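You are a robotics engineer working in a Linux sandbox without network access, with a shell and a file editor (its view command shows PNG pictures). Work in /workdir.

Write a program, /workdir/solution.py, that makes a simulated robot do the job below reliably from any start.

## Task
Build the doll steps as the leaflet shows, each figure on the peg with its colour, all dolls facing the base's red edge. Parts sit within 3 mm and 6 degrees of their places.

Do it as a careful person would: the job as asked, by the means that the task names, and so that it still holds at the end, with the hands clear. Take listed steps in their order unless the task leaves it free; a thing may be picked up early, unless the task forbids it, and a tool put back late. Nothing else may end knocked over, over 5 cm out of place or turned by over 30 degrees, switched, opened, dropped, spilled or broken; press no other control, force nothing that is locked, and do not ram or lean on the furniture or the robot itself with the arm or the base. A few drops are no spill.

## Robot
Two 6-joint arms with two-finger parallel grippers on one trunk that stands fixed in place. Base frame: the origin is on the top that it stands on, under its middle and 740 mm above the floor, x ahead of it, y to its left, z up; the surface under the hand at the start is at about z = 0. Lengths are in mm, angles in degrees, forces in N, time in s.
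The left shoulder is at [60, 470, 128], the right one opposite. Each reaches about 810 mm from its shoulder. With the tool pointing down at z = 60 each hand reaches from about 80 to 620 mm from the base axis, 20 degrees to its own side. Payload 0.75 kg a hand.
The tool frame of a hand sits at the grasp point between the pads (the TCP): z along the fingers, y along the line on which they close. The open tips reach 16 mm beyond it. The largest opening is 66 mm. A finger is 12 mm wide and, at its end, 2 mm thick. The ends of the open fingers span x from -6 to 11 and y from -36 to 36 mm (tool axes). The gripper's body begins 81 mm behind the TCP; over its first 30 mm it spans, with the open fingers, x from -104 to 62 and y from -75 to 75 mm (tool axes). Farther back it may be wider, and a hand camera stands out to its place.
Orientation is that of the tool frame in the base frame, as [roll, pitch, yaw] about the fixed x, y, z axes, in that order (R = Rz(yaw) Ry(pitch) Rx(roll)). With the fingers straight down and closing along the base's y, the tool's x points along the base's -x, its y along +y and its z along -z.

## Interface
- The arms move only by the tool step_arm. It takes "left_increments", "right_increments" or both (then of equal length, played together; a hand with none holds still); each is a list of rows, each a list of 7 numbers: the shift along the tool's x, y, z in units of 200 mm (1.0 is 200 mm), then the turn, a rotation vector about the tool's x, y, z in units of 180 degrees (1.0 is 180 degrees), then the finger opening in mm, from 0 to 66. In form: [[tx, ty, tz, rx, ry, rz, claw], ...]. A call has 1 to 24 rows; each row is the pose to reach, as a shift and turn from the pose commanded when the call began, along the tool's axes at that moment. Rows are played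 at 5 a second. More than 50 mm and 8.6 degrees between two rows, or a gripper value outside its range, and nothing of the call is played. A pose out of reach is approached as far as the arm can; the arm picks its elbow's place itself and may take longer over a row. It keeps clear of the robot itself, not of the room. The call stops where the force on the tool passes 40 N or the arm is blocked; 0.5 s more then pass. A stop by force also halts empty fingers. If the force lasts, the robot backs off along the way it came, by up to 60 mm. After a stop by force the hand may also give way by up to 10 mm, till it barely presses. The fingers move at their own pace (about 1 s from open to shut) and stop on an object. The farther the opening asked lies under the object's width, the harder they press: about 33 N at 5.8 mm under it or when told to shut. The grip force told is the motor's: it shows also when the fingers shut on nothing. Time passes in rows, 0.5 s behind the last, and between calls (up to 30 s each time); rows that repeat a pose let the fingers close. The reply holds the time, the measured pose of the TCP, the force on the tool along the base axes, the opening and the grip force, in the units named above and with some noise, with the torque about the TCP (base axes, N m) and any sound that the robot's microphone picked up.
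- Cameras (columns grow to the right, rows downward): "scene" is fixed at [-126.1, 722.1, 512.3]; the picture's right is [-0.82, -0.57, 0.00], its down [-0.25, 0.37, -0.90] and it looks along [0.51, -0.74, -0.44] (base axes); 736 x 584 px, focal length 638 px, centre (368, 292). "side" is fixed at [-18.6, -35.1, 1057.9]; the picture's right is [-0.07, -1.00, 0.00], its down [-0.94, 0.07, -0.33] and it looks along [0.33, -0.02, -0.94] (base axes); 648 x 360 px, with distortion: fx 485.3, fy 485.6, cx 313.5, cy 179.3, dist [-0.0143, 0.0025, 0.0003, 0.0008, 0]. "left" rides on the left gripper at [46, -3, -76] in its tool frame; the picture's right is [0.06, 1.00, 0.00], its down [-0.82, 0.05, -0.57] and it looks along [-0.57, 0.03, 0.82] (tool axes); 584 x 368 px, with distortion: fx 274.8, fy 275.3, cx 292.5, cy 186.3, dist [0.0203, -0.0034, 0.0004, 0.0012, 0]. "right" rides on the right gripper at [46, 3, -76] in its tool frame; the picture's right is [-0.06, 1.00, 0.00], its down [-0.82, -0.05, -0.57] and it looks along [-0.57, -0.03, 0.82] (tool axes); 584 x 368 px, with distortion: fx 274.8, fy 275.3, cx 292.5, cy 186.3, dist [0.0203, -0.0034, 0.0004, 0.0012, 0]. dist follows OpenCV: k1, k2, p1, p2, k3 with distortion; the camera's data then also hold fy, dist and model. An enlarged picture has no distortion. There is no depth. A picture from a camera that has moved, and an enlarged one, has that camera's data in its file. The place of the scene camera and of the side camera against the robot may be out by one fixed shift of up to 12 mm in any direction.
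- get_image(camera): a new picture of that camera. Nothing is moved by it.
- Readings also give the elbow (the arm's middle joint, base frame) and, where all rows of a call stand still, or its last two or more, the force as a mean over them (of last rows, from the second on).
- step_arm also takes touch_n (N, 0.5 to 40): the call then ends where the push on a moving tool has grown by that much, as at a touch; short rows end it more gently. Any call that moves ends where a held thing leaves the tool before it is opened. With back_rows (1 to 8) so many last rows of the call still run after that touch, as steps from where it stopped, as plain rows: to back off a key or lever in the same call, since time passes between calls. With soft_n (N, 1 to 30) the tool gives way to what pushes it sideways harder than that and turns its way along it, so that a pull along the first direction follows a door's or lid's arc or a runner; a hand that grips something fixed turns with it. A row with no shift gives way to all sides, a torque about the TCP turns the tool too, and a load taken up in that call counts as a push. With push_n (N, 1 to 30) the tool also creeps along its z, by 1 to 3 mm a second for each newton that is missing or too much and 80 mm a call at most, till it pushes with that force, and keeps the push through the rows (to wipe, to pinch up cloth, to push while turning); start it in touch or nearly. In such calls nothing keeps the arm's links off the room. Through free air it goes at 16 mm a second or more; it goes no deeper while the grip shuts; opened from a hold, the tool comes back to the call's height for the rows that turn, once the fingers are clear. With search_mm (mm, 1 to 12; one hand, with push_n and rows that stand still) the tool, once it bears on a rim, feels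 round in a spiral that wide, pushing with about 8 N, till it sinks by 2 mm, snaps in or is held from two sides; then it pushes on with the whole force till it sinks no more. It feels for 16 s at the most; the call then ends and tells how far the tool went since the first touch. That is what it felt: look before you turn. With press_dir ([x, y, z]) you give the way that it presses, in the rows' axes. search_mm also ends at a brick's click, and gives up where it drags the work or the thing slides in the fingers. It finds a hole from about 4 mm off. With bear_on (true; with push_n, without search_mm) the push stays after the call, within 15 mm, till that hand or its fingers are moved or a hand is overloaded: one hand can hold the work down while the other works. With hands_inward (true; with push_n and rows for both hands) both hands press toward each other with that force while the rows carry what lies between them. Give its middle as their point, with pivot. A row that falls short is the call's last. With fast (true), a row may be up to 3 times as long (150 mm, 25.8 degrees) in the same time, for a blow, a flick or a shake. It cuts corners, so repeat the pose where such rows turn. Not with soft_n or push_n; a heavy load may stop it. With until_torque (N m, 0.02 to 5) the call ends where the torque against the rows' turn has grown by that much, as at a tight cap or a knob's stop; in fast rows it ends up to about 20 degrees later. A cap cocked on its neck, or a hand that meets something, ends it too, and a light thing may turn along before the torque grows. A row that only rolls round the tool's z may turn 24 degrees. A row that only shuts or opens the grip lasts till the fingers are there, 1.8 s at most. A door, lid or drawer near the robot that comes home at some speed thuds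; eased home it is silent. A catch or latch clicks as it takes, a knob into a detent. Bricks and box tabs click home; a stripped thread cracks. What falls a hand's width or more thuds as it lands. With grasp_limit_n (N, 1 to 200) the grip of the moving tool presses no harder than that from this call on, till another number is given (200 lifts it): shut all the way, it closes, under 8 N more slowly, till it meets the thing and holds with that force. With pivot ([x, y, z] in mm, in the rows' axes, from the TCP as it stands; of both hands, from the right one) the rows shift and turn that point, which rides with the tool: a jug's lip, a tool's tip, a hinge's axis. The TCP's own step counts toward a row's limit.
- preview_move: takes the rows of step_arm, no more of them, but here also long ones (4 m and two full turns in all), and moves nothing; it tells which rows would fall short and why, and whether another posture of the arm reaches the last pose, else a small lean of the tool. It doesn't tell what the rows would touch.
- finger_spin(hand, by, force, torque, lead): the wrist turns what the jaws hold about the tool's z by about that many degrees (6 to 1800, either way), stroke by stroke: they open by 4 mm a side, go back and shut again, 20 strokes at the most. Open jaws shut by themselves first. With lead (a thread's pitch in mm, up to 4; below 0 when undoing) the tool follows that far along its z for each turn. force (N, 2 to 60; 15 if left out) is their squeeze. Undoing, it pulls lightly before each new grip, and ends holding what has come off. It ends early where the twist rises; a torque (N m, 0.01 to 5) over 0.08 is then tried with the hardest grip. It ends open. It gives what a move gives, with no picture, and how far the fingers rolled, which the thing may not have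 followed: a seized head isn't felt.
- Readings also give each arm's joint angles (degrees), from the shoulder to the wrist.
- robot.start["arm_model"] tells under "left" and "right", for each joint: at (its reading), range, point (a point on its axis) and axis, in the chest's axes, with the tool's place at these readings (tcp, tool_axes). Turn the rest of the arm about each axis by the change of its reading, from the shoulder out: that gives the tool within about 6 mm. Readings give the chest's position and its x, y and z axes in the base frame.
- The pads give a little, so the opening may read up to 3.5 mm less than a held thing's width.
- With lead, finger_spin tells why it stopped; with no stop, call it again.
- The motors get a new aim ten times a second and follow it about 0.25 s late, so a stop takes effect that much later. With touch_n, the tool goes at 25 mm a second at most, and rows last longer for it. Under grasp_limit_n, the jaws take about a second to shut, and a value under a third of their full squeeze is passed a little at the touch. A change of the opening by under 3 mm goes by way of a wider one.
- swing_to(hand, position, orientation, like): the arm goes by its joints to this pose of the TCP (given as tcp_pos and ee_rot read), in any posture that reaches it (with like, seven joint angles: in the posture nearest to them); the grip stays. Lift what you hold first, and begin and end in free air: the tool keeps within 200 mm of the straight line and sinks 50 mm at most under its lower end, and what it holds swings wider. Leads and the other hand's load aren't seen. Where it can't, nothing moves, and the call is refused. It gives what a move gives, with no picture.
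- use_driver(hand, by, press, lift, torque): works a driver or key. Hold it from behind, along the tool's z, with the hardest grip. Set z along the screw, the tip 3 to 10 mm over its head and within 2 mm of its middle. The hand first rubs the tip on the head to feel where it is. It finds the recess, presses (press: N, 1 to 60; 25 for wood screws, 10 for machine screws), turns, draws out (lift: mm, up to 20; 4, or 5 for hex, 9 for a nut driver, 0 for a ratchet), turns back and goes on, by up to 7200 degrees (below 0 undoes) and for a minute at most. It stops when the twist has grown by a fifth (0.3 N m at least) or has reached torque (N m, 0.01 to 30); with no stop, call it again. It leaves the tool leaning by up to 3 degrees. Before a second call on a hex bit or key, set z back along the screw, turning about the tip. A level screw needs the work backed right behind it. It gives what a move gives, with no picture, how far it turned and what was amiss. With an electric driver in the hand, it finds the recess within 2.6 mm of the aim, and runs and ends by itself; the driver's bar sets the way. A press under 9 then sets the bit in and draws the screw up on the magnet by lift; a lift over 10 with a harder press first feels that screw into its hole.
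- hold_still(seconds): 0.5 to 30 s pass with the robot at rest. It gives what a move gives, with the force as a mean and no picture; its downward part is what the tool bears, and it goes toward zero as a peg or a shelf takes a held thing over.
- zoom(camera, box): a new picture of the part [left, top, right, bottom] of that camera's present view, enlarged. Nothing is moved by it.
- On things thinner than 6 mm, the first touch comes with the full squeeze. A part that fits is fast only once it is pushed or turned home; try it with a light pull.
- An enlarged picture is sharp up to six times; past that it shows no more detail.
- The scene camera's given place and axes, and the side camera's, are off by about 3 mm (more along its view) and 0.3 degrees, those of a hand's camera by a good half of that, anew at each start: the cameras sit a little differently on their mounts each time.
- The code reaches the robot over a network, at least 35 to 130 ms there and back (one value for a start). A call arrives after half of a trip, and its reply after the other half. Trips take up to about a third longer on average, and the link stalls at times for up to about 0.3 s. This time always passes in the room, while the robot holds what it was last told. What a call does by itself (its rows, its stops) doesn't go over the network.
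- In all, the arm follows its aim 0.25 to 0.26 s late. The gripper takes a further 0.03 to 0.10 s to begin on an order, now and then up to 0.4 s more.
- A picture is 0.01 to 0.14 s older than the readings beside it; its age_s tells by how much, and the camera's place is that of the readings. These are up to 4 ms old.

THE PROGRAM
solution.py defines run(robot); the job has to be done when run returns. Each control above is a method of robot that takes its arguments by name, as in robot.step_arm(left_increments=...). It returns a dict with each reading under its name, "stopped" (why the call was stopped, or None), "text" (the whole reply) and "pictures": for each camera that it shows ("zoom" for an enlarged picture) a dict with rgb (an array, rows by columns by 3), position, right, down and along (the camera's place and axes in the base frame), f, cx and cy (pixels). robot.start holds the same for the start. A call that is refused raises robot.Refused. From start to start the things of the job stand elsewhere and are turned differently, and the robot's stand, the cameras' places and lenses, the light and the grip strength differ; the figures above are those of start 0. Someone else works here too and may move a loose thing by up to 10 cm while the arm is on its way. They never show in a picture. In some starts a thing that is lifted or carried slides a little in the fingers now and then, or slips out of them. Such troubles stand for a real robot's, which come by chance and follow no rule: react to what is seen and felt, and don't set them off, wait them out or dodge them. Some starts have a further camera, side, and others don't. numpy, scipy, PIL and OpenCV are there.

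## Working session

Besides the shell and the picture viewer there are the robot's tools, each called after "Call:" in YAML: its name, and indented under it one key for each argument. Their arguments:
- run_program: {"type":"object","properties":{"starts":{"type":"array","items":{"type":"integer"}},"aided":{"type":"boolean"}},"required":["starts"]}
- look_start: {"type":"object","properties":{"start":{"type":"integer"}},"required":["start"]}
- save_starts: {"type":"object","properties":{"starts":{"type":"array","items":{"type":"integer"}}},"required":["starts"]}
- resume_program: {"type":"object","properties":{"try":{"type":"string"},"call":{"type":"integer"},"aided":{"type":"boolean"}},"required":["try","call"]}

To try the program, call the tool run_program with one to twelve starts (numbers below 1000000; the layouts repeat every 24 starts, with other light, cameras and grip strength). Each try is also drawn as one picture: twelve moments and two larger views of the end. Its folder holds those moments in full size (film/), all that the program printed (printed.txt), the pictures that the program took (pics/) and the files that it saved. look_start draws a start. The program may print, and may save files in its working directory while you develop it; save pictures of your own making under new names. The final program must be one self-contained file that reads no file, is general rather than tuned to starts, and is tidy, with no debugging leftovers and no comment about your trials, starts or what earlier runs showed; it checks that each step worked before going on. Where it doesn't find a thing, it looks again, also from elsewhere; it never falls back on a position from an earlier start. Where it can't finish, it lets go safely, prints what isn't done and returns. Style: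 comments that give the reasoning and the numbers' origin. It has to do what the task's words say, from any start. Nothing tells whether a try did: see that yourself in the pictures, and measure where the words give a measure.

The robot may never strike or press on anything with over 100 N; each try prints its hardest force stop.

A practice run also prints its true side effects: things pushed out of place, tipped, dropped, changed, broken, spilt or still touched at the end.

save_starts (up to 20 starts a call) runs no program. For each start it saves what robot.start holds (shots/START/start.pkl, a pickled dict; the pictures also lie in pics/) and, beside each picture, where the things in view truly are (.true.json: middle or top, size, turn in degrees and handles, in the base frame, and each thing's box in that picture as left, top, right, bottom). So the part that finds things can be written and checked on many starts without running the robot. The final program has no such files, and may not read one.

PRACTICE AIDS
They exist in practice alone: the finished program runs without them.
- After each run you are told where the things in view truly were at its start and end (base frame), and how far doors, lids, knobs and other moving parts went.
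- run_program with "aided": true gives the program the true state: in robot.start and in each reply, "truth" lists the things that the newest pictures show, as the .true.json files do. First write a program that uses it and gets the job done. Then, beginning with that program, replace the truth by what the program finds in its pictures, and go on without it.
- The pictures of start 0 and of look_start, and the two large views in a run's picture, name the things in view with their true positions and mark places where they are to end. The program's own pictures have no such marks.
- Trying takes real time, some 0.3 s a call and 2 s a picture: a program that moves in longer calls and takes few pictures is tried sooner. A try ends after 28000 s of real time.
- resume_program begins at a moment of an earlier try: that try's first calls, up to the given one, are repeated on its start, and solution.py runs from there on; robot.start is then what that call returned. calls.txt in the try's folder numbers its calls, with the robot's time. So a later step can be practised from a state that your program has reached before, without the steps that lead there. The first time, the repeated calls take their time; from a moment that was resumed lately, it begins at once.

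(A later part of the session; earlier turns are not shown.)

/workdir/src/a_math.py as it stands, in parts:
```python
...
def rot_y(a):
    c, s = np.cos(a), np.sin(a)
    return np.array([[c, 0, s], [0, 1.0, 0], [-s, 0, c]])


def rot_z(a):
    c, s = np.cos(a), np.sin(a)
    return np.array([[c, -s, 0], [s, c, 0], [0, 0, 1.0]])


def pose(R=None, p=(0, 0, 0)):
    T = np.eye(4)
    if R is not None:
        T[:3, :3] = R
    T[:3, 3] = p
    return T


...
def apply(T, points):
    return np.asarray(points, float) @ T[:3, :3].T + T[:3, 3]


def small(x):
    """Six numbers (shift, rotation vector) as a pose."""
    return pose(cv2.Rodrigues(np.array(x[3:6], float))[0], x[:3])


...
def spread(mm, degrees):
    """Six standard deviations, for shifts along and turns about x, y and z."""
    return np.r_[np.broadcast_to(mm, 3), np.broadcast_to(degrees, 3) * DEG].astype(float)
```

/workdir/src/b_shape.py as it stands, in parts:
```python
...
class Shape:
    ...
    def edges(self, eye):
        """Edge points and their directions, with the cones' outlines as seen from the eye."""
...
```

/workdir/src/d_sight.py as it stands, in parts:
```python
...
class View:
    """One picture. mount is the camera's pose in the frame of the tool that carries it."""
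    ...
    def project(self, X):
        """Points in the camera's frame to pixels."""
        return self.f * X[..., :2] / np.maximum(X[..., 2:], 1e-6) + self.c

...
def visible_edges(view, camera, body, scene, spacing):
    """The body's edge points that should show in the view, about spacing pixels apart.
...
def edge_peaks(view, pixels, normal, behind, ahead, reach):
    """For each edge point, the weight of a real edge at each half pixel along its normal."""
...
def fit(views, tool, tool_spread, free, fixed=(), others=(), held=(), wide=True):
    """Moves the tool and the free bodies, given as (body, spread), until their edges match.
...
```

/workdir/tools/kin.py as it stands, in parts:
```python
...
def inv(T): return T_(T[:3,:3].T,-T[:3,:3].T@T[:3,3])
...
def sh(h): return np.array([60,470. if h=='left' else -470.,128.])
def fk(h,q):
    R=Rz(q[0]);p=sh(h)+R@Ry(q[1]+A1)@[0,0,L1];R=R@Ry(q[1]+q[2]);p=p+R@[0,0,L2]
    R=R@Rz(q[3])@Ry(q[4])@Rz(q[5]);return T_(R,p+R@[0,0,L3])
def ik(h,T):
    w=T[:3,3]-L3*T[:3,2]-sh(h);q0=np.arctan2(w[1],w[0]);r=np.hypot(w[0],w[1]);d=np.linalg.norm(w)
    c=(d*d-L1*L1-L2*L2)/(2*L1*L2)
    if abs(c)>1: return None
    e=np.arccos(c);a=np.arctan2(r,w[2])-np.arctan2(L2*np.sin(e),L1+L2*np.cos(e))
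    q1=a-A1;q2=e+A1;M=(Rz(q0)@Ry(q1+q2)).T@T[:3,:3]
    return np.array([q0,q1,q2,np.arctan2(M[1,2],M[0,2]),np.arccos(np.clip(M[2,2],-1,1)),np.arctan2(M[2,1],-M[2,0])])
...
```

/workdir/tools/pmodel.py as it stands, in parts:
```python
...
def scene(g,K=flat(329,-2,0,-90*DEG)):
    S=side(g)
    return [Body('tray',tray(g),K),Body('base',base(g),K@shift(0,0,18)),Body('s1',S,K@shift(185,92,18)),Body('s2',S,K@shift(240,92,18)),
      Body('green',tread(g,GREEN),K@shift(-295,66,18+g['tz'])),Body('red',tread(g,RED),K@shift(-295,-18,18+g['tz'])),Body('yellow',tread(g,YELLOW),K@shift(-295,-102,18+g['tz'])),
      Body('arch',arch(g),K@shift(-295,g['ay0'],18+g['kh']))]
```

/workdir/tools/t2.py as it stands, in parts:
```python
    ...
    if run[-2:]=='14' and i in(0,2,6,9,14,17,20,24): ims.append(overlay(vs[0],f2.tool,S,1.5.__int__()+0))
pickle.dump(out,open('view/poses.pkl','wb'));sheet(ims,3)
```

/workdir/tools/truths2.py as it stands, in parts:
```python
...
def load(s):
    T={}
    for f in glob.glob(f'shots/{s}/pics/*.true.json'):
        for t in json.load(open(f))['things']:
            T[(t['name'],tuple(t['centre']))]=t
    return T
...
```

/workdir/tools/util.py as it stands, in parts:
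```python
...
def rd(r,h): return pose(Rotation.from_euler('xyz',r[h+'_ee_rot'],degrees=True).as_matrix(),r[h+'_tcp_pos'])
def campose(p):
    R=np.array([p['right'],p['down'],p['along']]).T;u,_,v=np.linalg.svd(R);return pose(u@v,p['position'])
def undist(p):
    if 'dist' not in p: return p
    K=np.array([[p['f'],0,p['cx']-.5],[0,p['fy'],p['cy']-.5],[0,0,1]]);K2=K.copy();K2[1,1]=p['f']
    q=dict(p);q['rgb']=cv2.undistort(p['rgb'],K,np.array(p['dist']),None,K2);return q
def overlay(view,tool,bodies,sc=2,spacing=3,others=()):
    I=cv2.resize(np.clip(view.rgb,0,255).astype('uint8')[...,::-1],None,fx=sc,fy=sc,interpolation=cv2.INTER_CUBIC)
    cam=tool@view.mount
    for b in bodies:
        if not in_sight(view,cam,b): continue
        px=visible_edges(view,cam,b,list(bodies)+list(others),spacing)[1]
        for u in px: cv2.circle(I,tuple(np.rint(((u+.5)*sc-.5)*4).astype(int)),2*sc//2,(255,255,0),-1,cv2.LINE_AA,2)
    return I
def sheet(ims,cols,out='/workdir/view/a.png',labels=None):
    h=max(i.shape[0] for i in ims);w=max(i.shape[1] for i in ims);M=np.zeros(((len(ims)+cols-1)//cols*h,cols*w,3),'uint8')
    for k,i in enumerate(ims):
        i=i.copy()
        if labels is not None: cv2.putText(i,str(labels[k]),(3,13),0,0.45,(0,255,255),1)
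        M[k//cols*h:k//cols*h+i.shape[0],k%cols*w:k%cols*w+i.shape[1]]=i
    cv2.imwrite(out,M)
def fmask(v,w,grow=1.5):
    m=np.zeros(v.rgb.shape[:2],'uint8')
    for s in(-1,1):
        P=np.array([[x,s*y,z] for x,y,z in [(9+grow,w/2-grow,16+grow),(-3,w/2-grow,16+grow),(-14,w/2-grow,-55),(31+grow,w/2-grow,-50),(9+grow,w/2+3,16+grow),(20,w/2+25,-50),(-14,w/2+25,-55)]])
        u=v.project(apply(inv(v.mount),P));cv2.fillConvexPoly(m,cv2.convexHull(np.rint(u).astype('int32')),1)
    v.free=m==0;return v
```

View /workdir/view/a.png

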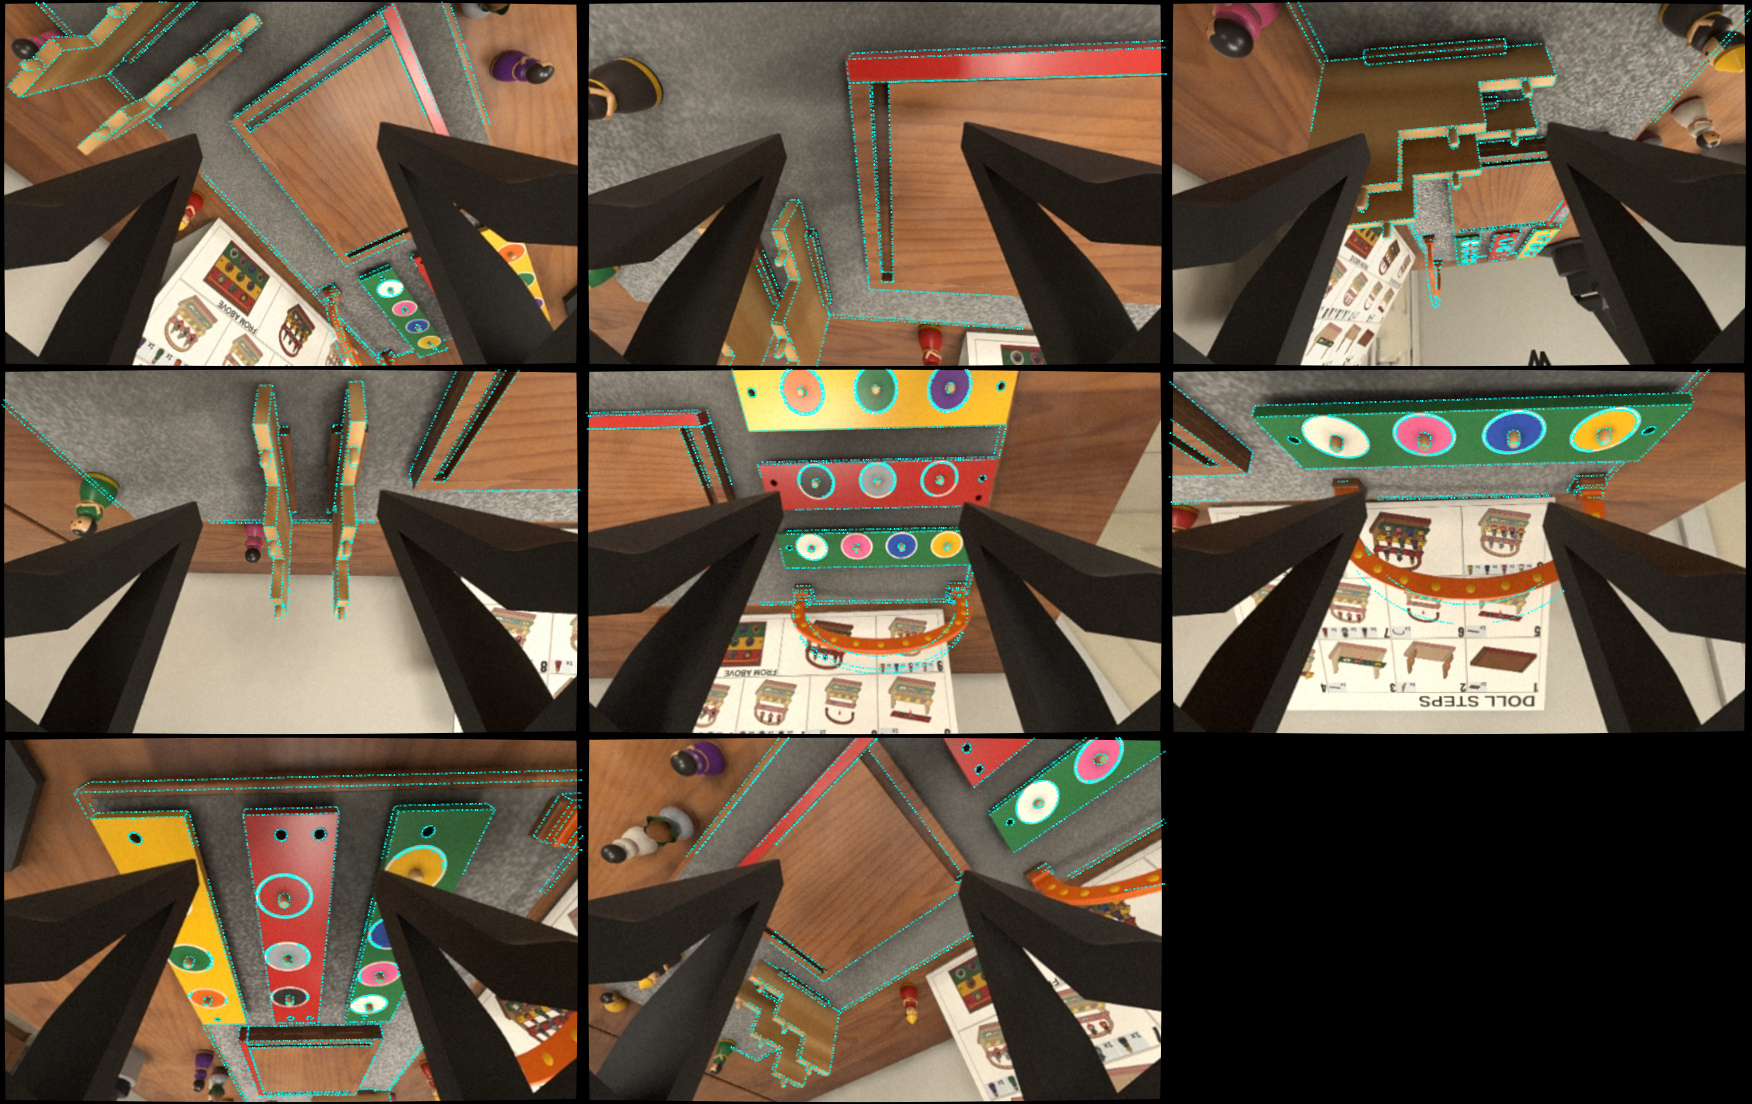

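```bash
cd /workdir; cat > tools/ba.py <<'E'
from util import *
import pmodel,time
from scipy.spatial import cKDTree
g=dict(pmodel.D);g.update(ab=85.)
g.update(eval(sys.argv[1]) if len(sys.argv)>1 else {})
FIX=('bx','tx')
keys=[k for k in g if k not in FIX]
P=pickle.load(open('view/poses.pkl','rb'));LL={r:pickle.load(open(f'runs/{r}/log.pkl','rb')) for r in {p[0] for p in P}}
items=[]
for run,i,tool in P:
    h,T,r,ps=LL[run][i];M=inv(rd(r,h))@campose(ps[0])
    items.append([run,i,tool,[fmask(View(undist(p),M),66) for p in ps]])
del LL
for it,reach in enumerate([8,6,4,3,2,2]):
    S=pmodel.scene(g);SP=[pmodel.scene({**g,k:g[k]+1e-3}) for k in keys]
    dep=[[j for j in range(len(keys)) if not(np.allclose(SP[j][b].T,S[b].T,atol=1e-9,rtol=0) and SP[j][b].shape.points.shape==S[b].shape.points.shape and np.allclose(SP[j][b].shape.points,S[b].shape.points,atol=1e-9,rtol=0))] for b in range(len(S))]
    H=np.eye(len(keys))*.05;B=np.zeros(len(keys));rs=[]
    for item in items:
        run,i,tool,vs=item;tool=item[2]=fit(vs,tool,spread(1,.3),[],S,wide=False).tool
        Js,R,W=[],[],[]
        for v in vs:
            cam=tool@v.mount
            for b,body in enumerate(S):
                pts,px,n,pa,pb=visible_edges(v,cam,body,S,6)
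                if len(pts)<3: continue
                t=edge_peaks(v,px,n,pa,pb,reach);off=t[1]/(t[0]+1e-12);sc=t[0]*np.exp(-off**2/(2*(reach/2)**2));j=sc.argmax(1);a=np.arange(len(j))
                eye=(inv(body.T)@cam)[:3,3];E=body.shape.edges(eye)[0];idx=cKDTree(E).query(pts)[1]
                J=np.zeros((len(pts),len(keys)+6))
                for k in dep[b]:
                    E2=SP[k][b].shape.edges(eye)[0]
                    if len(E2)==len(E): J[:,k]=np.sum((v.project(apply(inv(cam)@SP[k][b].T,E2[idx]))-px)*n,1)/1e-3
                for k in range(6):
                    e=np.zeros(6);e[k]=1e-5;J[:,len(keys)+k]=np.sum((v.project(apply(inv(tool@small(e)@v.mount)@body.T,pts))-px)*n,1)/1e-5
                Js.append(J);R.append(off[a,j]);W.append(sc[a,j]/(1+(off[a,j]/(reach/3))**2))
        J,R,W=np.vstack(Js),np.concatenate(R),np.concatenate(W);A=J.T@(J*W[:,None]);b=J.T@(W*R);n=len(keys)
        K=A[:n,n:]@np.linalg.inv(A[n:,n:]+np.eye(6)*1e-3);H+=A[:n,:n]-K@A[n:,:n];B+=b[:n]-K@b[n:];rs.append(np.sqrt(np.sum(W*R*R)/W.sum()))
    d=np.linalg.solve(H,B)
    for k,x in zip(keys,d): g[k]+=x
    print(it,np.mean(rs),abs(d).max(),flush=True)
print({k:round(float(v),2) for k,v in g.items()})
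pickle.dump([(a,b,c) for a,b,c,_ in items],open('view/poses.pkl','wb'));pickle.dump(g,open('view/dims.pkl','wb'))
S=pmodel.scene(g)
sheet([overlay(v,t,S,1,5) for r,i,t,vs in items if r[-2:]=='14' and i in(2,6,9,17,18,19) for v in vs[-1:]]+[overlay(vs[0],t,S,1,5) for r,i,t,vs in items if r[-2:]=='14' and i in(14,17,18)],3)
E
time python3 tools/ba.py
```

```text
0 1.0265682134871013 5.125211798609804
1 0.6860379571098251 6.774953209310964
2 0.49215094353776634 4.36186406817558
3 0.40967661535703376 2.3194077992848734
4 0.3278557948433072 1.0667749687923418
5 0.32396718217803183 0.8731973118577802
{'bx': 128.0, 'by': 93.19, 'bh': 19.31, 'gy': 82.69, 'gy2': 81.61, 'g0': 107.13, 'g1': 117.19, 'gd': 8.28, 'rh': 19.22, 'rx': 128.13, 'st': 4.43, 'sy': 80.74, 's1': 26.85, 's2': 27.44, 'h1': 35.17, 'h2': 71.05, 'h3': 106.94, 'd1': -60.09, 'd2': -5.86, 'd3': 48.25, 'dr': 3.02, 'dh': 11.71, 'tx': 124.0, 'ty': 25.93, 'th': 7.61, 'hx': 111.97, 'hy': -5.91, 'ay': 16.62, 'hr': 3.5, 'p1': 28.03, 'p2': 84.04, 'p3': 66.0, 'py': -5.72, 'R1': 19.6, 'R0': 17.85, 'pr': 4.01, 'ph': 7.96, 'tf': -141.93, 'tb': 178.58, 'tl': -429.03, 'tr': 428.48, 'rim': 5.31, 'railx': 49.79, 'rail0': 5.01, 'rail1': 12.9, 'railh': 8.86, 'aa': 112.19, 'ab': 64.48, 'az': 26.45, 'aw': 8.68, 'at': 3.57, 'fx': 10.8, 'fy': 6.2, 'fh': 9.17, 'ky': 11.95, 'kx': 11.85, 'kh': 10.93, 'ay0': 145.34, 'tz': 8.94}
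real	0m58.096s
user	1m27.810s
sys	0m0.695s
```

View /workdir/view/a.png

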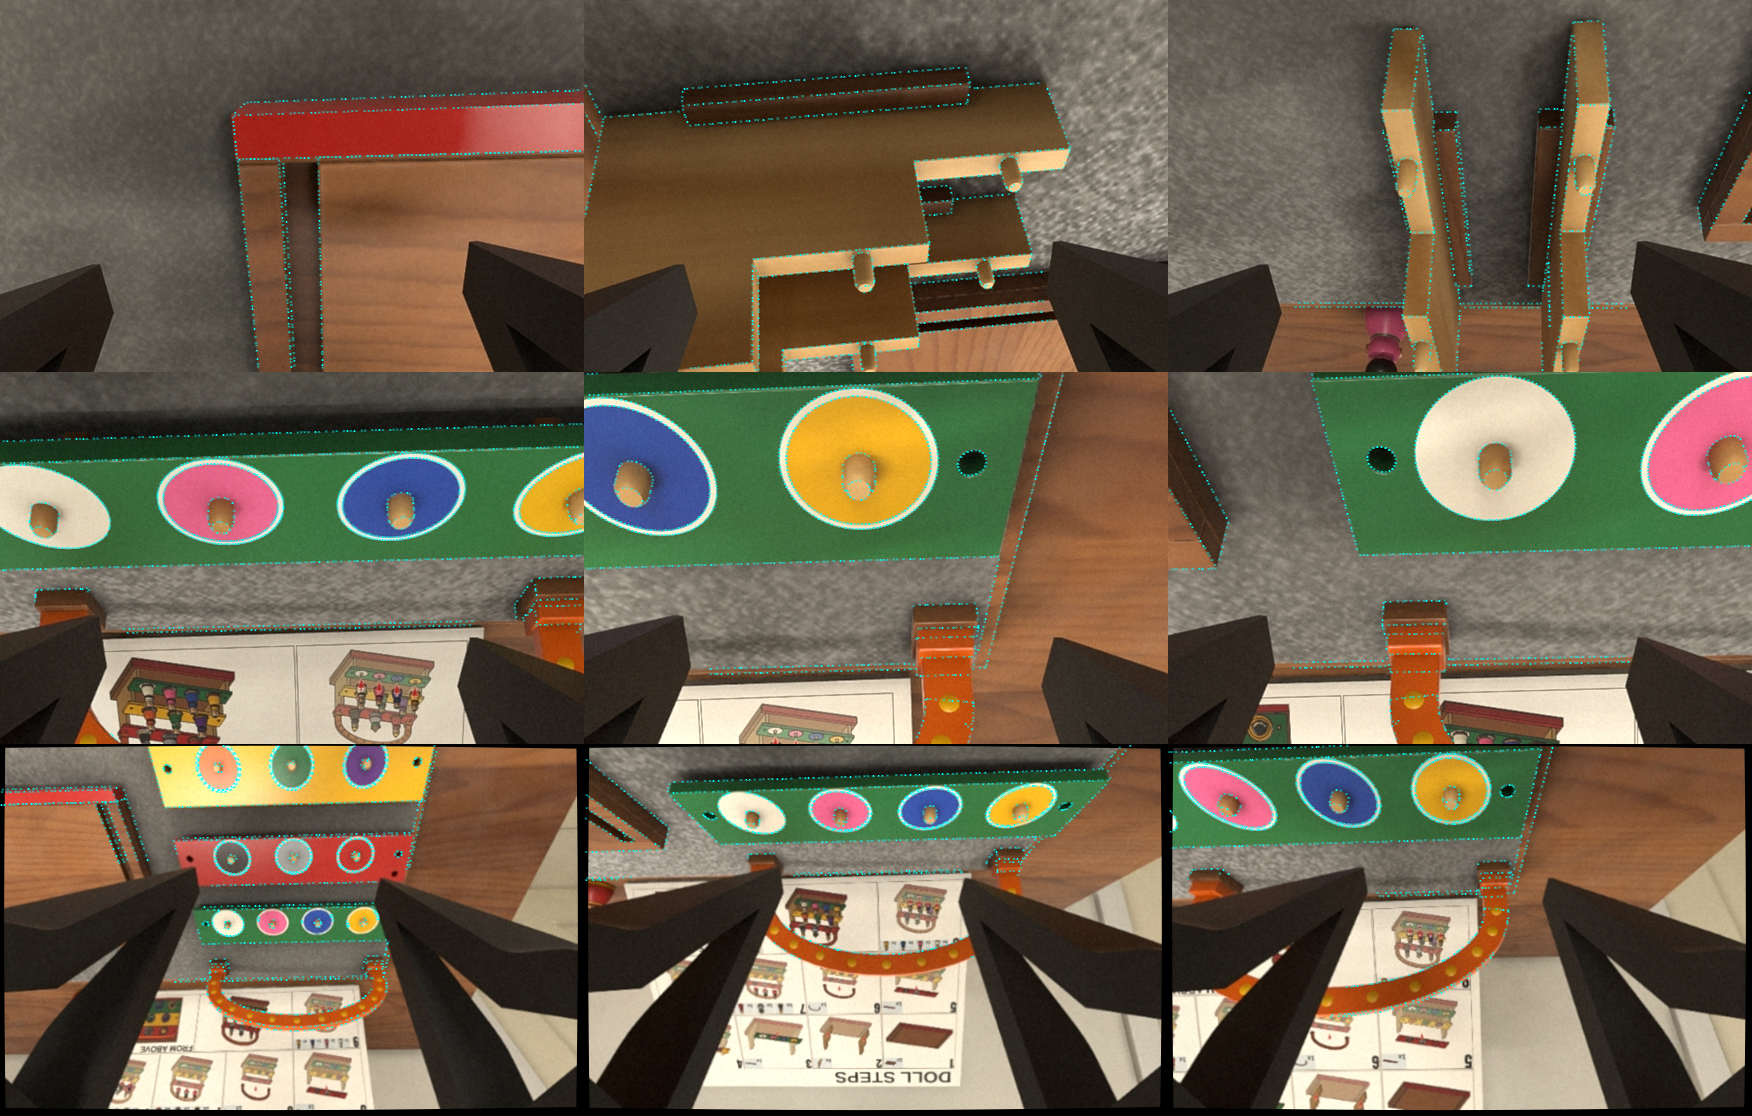

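```bash
cd /workdir; cat > tools/cal.py <<'E'
from util import *
import kin
from scipy.optimize import least_squares
P=pickle.load(open('view/poses.pkl','rb'));LL={r:pickle.load(open(f'runs/{r}/log.pkl','rb')) for r in {p[0] for p in P}}
def grav(h,q):
    def U(q):
        R=rot_z(q[0]);e=R@rot_y(q[1]+kin.A1)@[0,0,kin.L1];R=R@rot_y(q[1]+q[2]);w=e+R@[0,0,300];R=R@rot_z(q[3])@rot_y(q[4])@rot_z(q[5])
        return (0.8*e[2]/2+0.7*(e[2]+w[2])/2+0.9*(w+R@[-8,0,75])[2])*9.81e-3
    return -np.array([(U(q+1e-5*np.eye(6)[i])-U(q))/1e-5 for i in range(6)])
for run in sorted(LL):
  for hand in('right','left'):
    D=[]
    for rn,i,tool in P:
        h,T,r,ps=LL[run][i]
        if rn!=run or h!=hand: continue
        q=kin.ik(h,rd(r,h));D.append((q,tool,grav(h,q),q-kin.ik(h,T)))
    for name,mask in(('off',[1]*6+[0]*18),('off+mount',[1]*12+[0]*12),('+grav',[1]*18+[0]*6),('+base',[1]*24)):
        s=np.r_[np.ones(6)*3*DEG,spread(1.5,.2),np.array([0,.3,.5,1,1,1])*DEG,spread(2,.3)]*mask
        def res(x,raw=False):
            p=x*s;o=[six(inv(pose(None,kin.sh(hand))@small(p[18:24])@pose(None,-kin.sh(hand))@kin.fk(hand,q+p[:6]+p[12:18]*g)@small(p[6:12]))@tool) for q,tool,g,_ in D]
            return np.array(o) if raw else np.r_[(np.array(o)/spread(1,.25)).ravel(),x]
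        x=least_squares(res,np.zeros(24)).x;o=res(x,True);p=x*s
        print(run[-2:],hand,name,'rms',o[:,:3].std(0),o[:,3:].std(0)/DEG,'off',p[:6]/DEG,'m',p[6:9],'g',p[12:18]/DEG if mask[12] else '')
    if run[-2:]=='14':
        for (q,t,g,dq),e in zip(D,o): print('    ',e[:3],e[3:]/DEG,g,dq/DEG)
E
python3 tools/cal.py
```

```text
14 right off rms [2.66 2.07 2.28] [0.14 0.3  0.17] off [-0.11  1.5  -1.93 -2.29  3.71 -0.04] m [0. 0. 0.] g 
14 right off+mount rms [2.56 1.76 2.35] [0.15 0.28 0.12] off [-0.18  1.56 -1.6  -2.36  3.3  -0.1 ] m [ 0.22  1.03 -2.59] g 
14 right +grav rms [2.56 1.56 2.11] [0.25 0.24 0.1 ] off [-0.2   2.   -0.25 -2.33  3.3  -0.13] m [ 0.59  0.98 -2.45] g [ 0.   -0.07 -0.4  -0.69  0.96  0.01]
14 right +base rms [2.15 1.21 1.72] [0.17 0.27 0.08] off [ 0.31  0.98  0.38 -2.31  3.17  0.38] m [ 0.9   1.55 -0.27] g [-0.   -0.01 -0.35 -0.05  0.77  0.  ]
     [-0.32 -0.91  0.24] [-0.12 -0.08 -0.09] [-0.    6.57  3.7  -0.01  0.06  0.  ] [-0.18 -0.04  1.38 -0.   -0.53  0.22]
     [ 1.2  -0.95  0.43] [ 0.07 -0.1  -0.02] [-0.    7.23  3.68 -0.03  0.05  0.  ] [ 0.13  0.44  0.06 -0.04  0.18  0.03]
     [-0.63 -1.26 -0.49] [-0.12  0.18 -0.06] [-0.    6.19  3.5   0.06  0.01 -0.  ] [-0.14  1.72 -0.05 -0.12  0.3  -0.11]
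     [-0.35  0.23 -1.74] [ 0.15  0.23 -0.04] [-0.    7.45  3.62  0.07  0.01 -0.  ] [ 0.07  0.37  0.71 -0.16  0.05 -0.1 ]
     [ 0.07 -0.35  1.07] [-0.   -0.17 -0.05] [-0.    6.29  3.69  0.06  0.02 -0.  ] [-0.1   1.61  0.21 -0.07 -0.29  0.2 ]
     [-0.06  1.54  0.02] [-0.06 -0.14  0.05] [-0.    6.69  3.73  0.04  0.05 -0.  ] [-0.16  0.27  0.84 -0.04 -0.33  0.23]
     [-2.   -1.18  1.51] [ 0.   -0.07 -0.03] [-0.    5.25  3.57 -0.37 -0.01  0.  ] [ 0.    1.48  0.19 -0.18  0.08 -0.23]
     [-1.68 -1.2  -0.17] [-0.25  0.05  0.04] [-0.    5.84  3.68 -0.07  0.02  0.  ] [-0.24  0.39  0.64  0.29 -0.05 -0.26]
     [ 1.11  0.7  -1.83] [ 0.29 -0.11  0.08] [-0.    8.08  3.36  0.18 -0.22 -0.  ] [-0.19  0.22  1.04  0.29 -0.39 -0.23]
     [ 1.17 -0.99  3.06] [-0.15 -0.36  0.04] [-0.    4.    3.56  0.32  0.08 -0.  ] [-0.14  1.09  0.21  0.19  0.13  0.43]
     [ 5.49  0.52 -3.51] [0.1  0.17 0.01] [-0.    2.13  3.58 -0.23  0.12  0.  ] [ 0.06  0.66  0.11 -0.16 -0.12  0.01]
     [-4.72  2.73 -1.46] [0.27 0.74 0.18] [-0.    2.15  3.69 -0.17  0.29  0.  ] [-0.09  0.84 -0.02 -0.51  0.34  0.2 ]
     [0.26 0.27 2.74] [-0.26 -0.36 -0.15] [-0.    3.7   3.65  0.04  0.05 -0.  ] [ 0.15  0.24  0.74  0.14 -0.1  -0.22]
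     [0.86 1.55 0.02] [0.03 0.19 0.05] [-0.    2.32  3.63 -0.04  0.05  0.  ] [ 0.01  0.77  0.08 -0.01 -0.21  0.11]
14 left off rms [1.22 1.3  1.  ] [0.27 0.34 0.09] off [-0.09 -0.76  0.87 -0.07 -1.31  4.71] m [0. 0. 0.] g 
14 left off+mount rms [1.05 1.   0.92] [0.28 0.29 0.07] off [-0.24 -0.46  0.53  0.1  -1.19  4.48] m [ 1.79  1.18 -0.4 ] g 
14 left +grav rms [1.04 1.   0.91] [0.28 0.29 0.07] off [-0.24 -0.5   1.03  0.1  -1.18  4.48] m [ 1.8   1.18 -0.35] g [-0.    0.01 -0.15  0.02 -0.02 -0.  ]
14 left +base rms [0.85 0.75 0.87] [0.25 0.28 0.06] off [-0.04 -0.85  0.48  0.29 -1.03  4.62] m [ 1.77  1.55 -0.38] g [ 0.    0.02 -0.04 -0.05 -0.25 -0.  ]
     [ 0.94 -0.5   0.35] [-0.17 -0.2  -0.04] [-0.    2.98  3.71 -0.05  0.04  0.  ] [0.23 0.02 0.87 0.04 0.24 0.43]
     [ 0.15 -0.3   0.25] [-0.13 -0.12 -0.04] [-0.    2.49  3.49 -0.05  0.03  0.  ] [ 0.21  0.79 -0.03  0.02  0.24  0.21]
     [0.03 0.18 0.34] [-0.08 -0.04 -0.01] [-0.    3.69  3.47 -0.04  0.04  0.  ] [-0.17  0.04  0.86 -0.09  0.17 -0.13]
     [ 0.1  -0.41 -0.33] [-0.   -0.16 -0.05] [-0.    2.95  3.44 -0.33  0.05  0.  ] [ 0.02  1.09 -0.07 -0.04  0.32 -0.16]
     [-0.01  0.96  0.3 ] [ 0.15 -0.12  0.  ] [-0.    3.06  3.57 -0.13  0.31  0.  ] [ 0.02  0.39  0.87 -0.35  0.25  0.42]
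     [ 0.44 -0.52  0.16] [-0.1  -0.21 -0.06] [-0.    5.08  3.52 -0.27  0.14  0.  ] [ 0.17  0.23  0.81 -0.46 -0.21  0.33]
     [ 0.6   0.19 -0.18] [ 0.02  0.   -0.01] [-0.    2.94  3.37  0.17 -0.01 -0.  ] [-0.22  0.79  0.15  0.15 -0.28 -0.21]
     [-0.47 -0.79  0.55] [-0.24  0.13 -0.02] [-0.    5.21  3.54  0.12  0.11 -0.  ] [0.05 0.29 0.68 0.1  0.34 0.3 ]
     [ 0.12 -0.11  0.48] [ 0.06 -0.01  0.06] [-0.    6.24  3.63  0.1   0.13 -0.  ] [-0.04  0.3   0.82  0.03 -0.02  0.26]
     [1.13 0.03 0.56] [ 0.16 -0.14  0.12] [-0.    6.12  3.52 -0.06  0.02  0.  ] [ 0.12  0.87  0.57 -0.04 -0.4  -0.07]
     [-2.24  1.94 -2.64] [0.74 0.82 0.09] [-0.    6.35  3.7  -0.02  0.06  0.  ] [-0.07  0.21  1.02 -0.02 -0.28 -0.17]
15 right off rms [1.64 1.76 1.75] [0.22 0.23 0.12] off [ 0.93  0.95 -1.17 -3.25  1.7  -1.1 ] m [0. 0. 0.] g 
15 right off+mount rms [1.31 1.34 1.8 ] [0.2  0.24 0.08] off [ 0.8   1.13 -0.92 -3.21  1.32 -1.22] m [ 0.71  1.21 -3.09] g 
15 right +grav rms [1.14 1.19 1.72] [0.26 0.23 0.08] off [ 0.79  1.35 -0.41 -3.18  1.31 -1.25] m [ 0.9   1.14 -2.99] g [-0.   -0.03 -0.16 -0.46  0.89 -0.  ]
15 right +base rms [0.59 1.09 1.56] [0.22 0.24 0.09] off [ 0.88  0.39  0.11 -3.18  1.23 -1.13] m [ 1.31  1.16 -2.05] g [ 0.    0.02 -0.11 -0.12  0.87 -0.01]
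15 left off rms [1.72 1.61 1.46] [0.15 0.2  0.08] off [-0.85  1.55 -1.18  3.68  1.38 -0.62] m [0. 0. 0.] g 
15 left off+mount rms [1.2  1.14 1.04] [0.13 0.19 0.08] off [-0.96  1.11 -0.65  3.69  1.31 -0.73] m [-3.7  -0.18  0.64] g 
15 left +grav rms [1.22 1.07 0.89] [0.13 0.22 0.08] off [-0.95  1.3  -1.23  3.69  1.32 -0.74] m [-3.62 -0.17  0.45] g [ 0.   -0.04  0.16 -0.18 -0.63  0.  ]
15 left +base rms [0.36 0.36 0.35] [0.08 0.09 0.04] off [-1.07  0.45 -0.07  3.38  1.3  -0.8 ] m [-2.79 -0.25  0.35] g [-0.   -0.01  0.07 -0.02 -0.36 -0.  ]
```

```bash
cd /workdir
cat > tools/t4.py <<'E'
from util import *
ims=[]
for s in range(24):
    st=pickle.load(open(f'shots/{s}/start.pkl','rb'))
    o=[]
    for h in('left','right'):
        p=st['pictures'][h];M=inv(rd(st,h))@campose(p);o+=[M[:3,3].round(0),M[:3,2].round(2),p['f'],p['rgb'].shape[:2]]
    if s%3==0: print(s,*o)
    ims.append(cv2.resize(st['pictures']['left' if s%2 else 'right']['rgb'][...,::-1],None,fx=.5,fy=.5,interpolation=cv2.INTER_AREA))
sheet(ims,6,labels=range(24))
E
python3 tools/t4.py
```

```text
0 [ 46.  -3. -76.] [-0.57  0.03  0.82] 274.8 (368, 584) [ 47.   2. -75.] [-0.57 -0.03  0.82] 274.8 (368, 584)
3 [ 47.  -2. -76.] [-0.57  0.03  0.82] 274.8 (368, 584) [ 45.   3. -76.] [-0.57 -0.03  0.82] 274.8 (368, 584)
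6 [ 47.  -3. -76.] [-0.57  0.04  0.82] 274.8 (368, 584) [ 46.   4. -76.] [-0.57 -0.03  0.82] 274.8 (368, 584)
9 [ 47.  -3. -76.] [-0.57  0.03  0.82] 274.8 (368, 584) [ 47.   4. -76.] [-0.57 -0.03  0.82] 274.8 (368, 584)
12 [ 46.  -2. -76.] [-0.57  0.04  0.82] 274.8 (368, 584) [ 46.   2. -76.] [-0.57 -0.03  0.82] 274.8 (368, 584)
15 [ 47.  -3. -76.] [-0.57  0.04  0.82] 274.8 (368, 584) [ 48.   3. -76.] [-0.57 -0.03  0.82] 274.8 (368, 584)
18 [ 47.  -2. -76.] [-0.57  0.03  0.82] 274.8 (368, 584) [ 46.   2. -76.] [-0.57 -0.03  0.82] 274.8 (368, 584)
21 [ 47.  -3. -76.] [-0.57  0.03  0.82] 274.8 (368, 584) [ 45.   3. -76.] [-0.57 -0.03  0.82] 274.8 (368, 584)
```

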